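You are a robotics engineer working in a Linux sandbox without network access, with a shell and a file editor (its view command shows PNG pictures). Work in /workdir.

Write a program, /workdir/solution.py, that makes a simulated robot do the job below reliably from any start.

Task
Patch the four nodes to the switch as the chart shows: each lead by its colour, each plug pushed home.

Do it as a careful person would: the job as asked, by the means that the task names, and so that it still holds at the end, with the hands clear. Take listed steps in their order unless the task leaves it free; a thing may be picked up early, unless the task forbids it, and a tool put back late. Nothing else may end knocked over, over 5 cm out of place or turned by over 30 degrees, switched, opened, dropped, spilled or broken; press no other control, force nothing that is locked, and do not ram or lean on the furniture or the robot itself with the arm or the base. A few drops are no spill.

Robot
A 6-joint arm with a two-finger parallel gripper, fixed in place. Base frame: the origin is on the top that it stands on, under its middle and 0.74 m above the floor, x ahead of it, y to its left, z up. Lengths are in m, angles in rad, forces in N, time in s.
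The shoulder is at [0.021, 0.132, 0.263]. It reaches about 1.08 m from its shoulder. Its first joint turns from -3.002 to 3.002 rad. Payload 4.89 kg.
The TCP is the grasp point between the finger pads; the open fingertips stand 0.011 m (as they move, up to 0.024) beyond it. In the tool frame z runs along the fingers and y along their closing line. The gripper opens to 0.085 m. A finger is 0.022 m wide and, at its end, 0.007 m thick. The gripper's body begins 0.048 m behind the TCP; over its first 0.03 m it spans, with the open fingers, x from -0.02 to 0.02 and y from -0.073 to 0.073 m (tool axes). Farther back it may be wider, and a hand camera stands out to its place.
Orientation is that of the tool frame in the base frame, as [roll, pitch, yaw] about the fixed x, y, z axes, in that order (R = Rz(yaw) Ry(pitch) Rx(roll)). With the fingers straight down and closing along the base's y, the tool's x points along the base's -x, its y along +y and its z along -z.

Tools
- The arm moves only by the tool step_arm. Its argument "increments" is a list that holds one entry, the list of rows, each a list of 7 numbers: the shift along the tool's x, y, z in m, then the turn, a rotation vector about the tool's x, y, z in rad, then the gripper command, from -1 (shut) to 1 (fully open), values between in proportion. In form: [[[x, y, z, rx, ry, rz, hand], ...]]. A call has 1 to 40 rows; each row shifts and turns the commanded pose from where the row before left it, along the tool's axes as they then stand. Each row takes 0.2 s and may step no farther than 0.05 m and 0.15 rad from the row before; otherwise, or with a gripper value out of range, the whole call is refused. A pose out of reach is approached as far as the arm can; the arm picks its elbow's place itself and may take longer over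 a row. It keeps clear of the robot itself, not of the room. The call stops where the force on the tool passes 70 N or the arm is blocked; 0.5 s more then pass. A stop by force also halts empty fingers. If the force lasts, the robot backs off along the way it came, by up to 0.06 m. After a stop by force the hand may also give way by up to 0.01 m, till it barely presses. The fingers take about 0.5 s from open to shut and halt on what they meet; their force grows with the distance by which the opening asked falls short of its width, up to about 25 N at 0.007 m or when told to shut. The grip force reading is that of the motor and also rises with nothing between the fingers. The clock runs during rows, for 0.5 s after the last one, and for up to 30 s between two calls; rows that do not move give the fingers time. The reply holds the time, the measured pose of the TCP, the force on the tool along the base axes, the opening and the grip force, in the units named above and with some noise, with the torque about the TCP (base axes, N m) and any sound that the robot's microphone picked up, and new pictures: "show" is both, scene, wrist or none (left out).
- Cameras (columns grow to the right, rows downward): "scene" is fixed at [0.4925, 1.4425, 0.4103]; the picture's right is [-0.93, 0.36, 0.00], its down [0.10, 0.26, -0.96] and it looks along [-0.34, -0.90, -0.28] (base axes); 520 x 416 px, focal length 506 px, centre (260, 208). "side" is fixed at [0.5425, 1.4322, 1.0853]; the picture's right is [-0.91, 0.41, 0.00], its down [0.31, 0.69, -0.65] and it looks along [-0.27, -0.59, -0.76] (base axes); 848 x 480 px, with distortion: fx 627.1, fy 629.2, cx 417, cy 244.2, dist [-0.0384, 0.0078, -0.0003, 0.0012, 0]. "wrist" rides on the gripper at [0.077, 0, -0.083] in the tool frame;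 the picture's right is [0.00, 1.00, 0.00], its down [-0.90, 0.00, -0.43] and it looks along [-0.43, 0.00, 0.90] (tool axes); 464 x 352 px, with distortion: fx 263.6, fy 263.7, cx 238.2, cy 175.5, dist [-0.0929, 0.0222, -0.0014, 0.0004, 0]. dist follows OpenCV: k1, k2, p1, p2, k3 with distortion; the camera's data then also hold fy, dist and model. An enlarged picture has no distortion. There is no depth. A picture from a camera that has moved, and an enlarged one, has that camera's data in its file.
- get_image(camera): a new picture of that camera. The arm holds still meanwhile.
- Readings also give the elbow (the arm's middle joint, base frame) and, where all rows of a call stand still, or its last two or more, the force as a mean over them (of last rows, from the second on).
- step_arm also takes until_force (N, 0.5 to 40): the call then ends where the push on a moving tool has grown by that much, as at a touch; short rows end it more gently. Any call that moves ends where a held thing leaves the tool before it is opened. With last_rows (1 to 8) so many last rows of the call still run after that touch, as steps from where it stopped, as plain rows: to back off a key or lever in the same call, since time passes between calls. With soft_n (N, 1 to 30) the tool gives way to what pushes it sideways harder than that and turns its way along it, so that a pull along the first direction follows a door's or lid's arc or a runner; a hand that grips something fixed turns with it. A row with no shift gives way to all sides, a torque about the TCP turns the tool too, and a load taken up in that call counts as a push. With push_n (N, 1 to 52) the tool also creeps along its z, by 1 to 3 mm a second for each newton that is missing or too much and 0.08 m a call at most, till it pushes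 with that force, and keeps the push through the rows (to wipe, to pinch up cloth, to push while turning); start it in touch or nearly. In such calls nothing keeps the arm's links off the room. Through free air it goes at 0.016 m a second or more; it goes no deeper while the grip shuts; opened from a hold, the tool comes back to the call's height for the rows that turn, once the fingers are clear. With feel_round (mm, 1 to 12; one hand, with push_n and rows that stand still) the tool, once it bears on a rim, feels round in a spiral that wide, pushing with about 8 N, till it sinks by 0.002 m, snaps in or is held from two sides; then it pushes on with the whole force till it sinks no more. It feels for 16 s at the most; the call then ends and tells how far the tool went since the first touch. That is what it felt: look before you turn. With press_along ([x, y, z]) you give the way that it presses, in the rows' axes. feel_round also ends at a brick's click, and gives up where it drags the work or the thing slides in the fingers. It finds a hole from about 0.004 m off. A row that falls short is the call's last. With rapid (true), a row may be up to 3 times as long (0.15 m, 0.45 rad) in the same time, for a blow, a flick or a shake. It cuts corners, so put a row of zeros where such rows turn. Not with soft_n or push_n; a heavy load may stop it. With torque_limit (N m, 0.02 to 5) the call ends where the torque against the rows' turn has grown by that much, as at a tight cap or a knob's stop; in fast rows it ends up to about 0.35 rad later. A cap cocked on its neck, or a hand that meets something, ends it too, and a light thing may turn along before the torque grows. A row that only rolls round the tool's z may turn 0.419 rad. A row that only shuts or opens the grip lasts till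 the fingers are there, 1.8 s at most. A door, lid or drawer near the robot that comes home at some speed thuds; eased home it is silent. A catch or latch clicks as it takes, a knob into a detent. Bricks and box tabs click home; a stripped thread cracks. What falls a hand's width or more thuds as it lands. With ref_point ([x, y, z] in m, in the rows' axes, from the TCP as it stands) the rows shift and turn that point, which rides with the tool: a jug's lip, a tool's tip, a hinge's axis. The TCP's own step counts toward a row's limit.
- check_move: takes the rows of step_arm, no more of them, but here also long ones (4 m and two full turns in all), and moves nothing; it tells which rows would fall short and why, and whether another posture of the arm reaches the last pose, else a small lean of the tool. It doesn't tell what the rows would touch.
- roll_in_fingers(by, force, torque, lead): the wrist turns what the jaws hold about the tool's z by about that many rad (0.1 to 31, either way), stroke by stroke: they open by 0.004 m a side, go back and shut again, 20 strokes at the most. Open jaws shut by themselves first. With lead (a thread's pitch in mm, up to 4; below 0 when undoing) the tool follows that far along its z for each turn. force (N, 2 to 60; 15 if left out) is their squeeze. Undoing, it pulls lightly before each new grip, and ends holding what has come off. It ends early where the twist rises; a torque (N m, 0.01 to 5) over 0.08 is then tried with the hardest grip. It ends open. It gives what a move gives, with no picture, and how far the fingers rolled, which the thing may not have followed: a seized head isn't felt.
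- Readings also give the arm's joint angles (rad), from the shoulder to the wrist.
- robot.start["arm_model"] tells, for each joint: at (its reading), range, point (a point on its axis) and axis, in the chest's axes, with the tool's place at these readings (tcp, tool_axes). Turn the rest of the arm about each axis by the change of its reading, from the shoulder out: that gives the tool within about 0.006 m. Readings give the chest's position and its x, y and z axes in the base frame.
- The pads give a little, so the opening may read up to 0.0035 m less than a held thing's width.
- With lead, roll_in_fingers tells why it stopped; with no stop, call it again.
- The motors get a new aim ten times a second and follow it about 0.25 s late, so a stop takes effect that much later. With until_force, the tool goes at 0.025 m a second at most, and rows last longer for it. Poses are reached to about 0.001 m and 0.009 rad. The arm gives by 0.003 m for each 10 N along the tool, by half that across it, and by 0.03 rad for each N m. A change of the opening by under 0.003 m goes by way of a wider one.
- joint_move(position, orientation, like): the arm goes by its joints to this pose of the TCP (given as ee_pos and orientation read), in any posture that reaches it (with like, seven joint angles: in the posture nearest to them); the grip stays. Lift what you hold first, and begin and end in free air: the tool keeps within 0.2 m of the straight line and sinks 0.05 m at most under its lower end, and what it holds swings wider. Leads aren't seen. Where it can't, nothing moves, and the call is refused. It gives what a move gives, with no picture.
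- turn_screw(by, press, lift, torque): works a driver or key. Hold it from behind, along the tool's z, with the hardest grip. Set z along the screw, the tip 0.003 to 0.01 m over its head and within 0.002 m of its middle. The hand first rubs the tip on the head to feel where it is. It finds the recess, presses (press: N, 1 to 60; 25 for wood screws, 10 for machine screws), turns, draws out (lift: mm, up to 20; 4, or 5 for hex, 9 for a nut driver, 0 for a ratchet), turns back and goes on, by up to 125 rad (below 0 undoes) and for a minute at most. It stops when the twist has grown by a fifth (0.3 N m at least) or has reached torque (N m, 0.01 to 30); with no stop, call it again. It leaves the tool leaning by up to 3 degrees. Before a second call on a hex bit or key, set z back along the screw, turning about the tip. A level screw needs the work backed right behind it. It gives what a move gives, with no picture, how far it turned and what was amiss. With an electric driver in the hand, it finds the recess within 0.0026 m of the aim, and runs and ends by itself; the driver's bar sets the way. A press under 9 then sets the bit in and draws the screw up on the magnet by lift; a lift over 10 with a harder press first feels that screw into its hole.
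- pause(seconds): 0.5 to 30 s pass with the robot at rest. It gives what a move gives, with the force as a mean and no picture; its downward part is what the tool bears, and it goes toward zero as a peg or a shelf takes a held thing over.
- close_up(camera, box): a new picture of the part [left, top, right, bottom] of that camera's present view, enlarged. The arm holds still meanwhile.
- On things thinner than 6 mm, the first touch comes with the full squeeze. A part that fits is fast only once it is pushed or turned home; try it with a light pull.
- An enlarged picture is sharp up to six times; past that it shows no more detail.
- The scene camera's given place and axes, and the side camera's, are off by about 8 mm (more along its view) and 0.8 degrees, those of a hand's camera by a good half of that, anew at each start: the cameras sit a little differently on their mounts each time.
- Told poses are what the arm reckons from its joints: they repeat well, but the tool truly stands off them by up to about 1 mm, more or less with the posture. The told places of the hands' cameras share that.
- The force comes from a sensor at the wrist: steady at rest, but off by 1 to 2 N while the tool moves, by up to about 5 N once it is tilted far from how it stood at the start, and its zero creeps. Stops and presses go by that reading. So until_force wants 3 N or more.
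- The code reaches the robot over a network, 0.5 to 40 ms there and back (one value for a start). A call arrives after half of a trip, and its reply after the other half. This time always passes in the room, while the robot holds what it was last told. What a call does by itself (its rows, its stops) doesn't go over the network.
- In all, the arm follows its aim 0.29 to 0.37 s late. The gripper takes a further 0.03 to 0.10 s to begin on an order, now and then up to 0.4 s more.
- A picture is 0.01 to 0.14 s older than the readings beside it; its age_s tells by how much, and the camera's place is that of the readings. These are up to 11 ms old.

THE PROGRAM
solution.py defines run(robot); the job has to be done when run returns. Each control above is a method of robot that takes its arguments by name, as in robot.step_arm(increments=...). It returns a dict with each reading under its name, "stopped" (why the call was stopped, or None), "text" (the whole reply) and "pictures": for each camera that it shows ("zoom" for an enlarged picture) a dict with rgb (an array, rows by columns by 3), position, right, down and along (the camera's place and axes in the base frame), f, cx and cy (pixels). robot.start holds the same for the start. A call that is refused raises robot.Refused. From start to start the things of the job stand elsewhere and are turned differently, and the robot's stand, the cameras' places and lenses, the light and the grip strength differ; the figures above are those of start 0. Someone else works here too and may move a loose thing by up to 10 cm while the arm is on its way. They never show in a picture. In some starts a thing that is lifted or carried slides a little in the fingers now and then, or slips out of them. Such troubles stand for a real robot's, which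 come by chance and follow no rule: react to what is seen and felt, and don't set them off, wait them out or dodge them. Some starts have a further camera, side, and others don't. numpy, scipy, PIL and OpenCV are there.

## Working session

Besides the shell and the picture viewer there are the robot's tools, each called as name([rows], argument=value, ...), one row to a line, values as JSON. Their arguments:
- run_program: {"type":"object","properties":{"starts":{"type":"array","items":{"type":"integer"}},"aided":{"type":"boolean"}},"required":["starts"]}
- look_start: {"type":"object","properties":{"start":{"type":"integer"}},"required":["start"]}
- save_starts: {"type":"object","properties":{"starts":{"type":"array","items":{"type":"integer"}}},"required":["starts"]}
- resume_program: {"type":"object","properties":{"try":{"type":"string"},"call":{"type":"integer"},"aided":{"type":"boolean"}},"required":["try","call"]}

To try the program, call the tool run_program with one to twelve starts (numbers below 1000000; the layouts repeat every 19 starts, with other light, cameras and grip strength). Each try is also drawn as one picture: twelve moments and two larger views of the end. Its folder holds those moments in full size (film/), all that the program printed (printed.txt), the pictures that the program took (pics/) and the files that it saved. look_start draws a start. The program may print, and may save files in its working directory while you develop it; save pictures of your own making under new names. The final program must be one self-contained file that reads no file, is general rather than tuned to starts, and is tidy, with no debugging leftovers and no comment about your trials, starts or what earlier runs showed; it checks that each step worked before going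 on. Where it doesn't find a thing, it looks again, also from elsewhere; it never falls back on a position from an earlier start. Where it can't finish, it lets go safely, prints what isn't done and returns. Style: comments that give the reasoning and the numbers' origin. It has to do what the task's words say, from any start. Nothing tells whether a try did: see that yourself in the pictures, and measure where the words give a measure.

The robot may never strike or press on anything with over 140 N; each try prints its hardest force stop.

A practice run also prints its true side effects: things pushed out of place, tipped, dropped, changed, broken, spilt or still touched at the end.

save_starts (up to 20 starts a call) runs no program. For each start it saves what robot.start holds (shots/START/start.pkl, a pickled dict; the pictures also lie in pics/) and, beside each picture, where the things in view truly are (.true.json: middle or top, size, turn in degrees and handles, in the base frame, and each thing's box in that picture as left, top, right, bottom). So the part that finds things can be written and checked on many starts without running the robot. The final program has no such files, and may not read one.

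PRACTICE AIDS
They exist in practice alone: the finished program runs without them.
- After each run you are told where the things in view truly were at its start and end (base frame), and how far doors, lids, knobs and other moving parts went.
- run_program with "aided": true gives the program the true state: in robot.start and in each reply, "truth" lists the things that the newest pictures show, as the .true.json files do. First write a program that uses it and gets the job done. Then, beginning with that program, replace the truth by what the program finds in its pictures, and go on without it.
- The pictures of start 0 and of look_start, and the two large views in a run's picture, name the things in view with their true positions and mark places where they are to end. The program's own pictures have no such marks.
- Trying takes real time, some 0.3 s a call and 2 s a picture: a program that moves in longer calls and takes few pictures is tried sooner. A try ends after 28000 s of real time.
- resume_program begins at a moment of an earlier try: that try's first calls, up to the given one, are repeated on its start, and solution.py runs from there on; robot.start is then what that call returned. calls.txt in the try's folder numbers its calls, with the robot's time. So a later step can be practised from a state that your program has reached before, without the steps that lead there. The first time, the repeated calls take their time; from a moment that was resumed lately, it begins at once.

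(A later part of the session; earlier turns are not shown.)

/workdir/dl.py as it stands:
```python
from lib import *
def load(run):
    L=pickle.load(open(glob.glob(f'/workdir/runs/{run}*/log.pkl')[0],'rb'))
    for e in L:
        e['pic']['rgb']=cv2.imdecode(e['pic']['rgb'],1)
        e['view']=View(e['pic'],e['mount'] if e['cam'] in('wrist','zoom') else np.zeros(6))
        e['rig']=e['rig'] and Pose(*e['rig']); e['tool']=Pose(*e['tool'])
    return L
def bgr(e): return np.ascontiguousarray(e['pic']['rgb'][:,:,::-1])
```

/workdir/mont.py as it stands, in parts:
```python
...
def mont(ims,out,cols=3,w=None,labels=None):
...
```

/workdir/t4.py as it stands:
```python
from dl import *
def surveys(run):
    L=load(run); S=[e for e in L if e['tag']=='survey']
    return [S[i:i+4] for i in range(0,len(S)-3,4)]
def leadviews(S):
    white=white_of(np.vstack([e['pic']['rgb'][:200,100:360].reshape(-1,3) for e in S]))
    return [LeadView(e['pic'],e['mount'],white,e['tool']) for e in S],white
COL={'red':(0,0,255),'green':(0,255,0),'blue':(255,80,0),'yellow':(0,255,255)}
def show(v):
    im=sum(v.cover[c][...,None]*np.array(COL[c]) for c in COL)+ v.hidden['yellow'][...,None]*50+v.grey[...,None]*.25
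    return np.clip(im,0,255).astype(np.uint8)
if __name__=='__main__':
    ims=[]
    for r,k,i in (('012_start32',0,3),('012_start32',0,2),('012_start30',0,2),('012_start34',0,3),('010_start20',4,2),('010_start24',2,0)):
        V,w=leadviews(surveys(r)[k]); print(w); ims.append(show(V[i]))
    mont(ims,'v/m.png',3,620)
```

```bash
cd /workdir && cat > t9.py <<'E'
from t4 import *
ims=[]
L=load('010_start21')
for e in L:
    if e['cam']=='zoom' and e['tag'] in('above',) and len(ims)<2: ims.append(bgr(e))
for e in L:
    if e['cam']=='zoom' and e['tag'][:5] in('hover',) and len(ims)<4: ims.append(bgr(e))
S=surveys('012_start30')[0]
ims+= [bgr(S[2]),bgr(S[3])]
mont(ims,'v/m.png',3,620)
E
python t9.py && python t6.py 012_start30:0 012_start31:0 012_start32:0 012_start34:0 010_start20:4 010_start24:2 | cut -c1-330; python t9.py
```

```text
012_start30:0 5.9s {} 8 y[1.0 -0.4 1.7] y90 p2 y[1.7 -0.2 2.5] y-91 p-5
     y0.80/0.19/1.10 y0.75/0.27/0.97 y0.58/0.34/0.73 y0.55/0.10/0.72 y0.52/0.10/0.44 b0.87/0.13/1.44
012_start31:0 4.4s {} 8 y[0.1 0.4 1.3] y-1 p-2 y[0.9 0.8 1.9] y-0 p-3
     y0.89/0.19/1.19 y0.88/0.14/1.43
012_start32:0 4.3s {} 8 y[1.4 1.6 2.9] y-1 p-7 y[1.9 1.4 1.1] y-1 p-4
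     y0.85/0.20/1.15 y0.84/0.28/1.26
012_start34:0 6.4s {} 8 y[1.2 2.6 2.9] y-2 p-3 y[1.4 2.2 1.7] y0 p-1 b[1.6 2.5 1.2] y-1 p2
     y0.72/0.16/1.06 y0.72/0.15/1.27 y0.59/0.33/0.76 y0.57/0.12/0.47 y0.51/0.35/0.66 y0.51/0.28/0.72 y0.50/0.27/0.23 y0.49/0.25/0.95
010_start20:4 2.5s {'4': 'y', 'C': 'y', 'B': 'g', '1': 'g'} 8 
     
010_start24:2 3.0s {'4': 'y', 'C': 'y'} 8 
     
```

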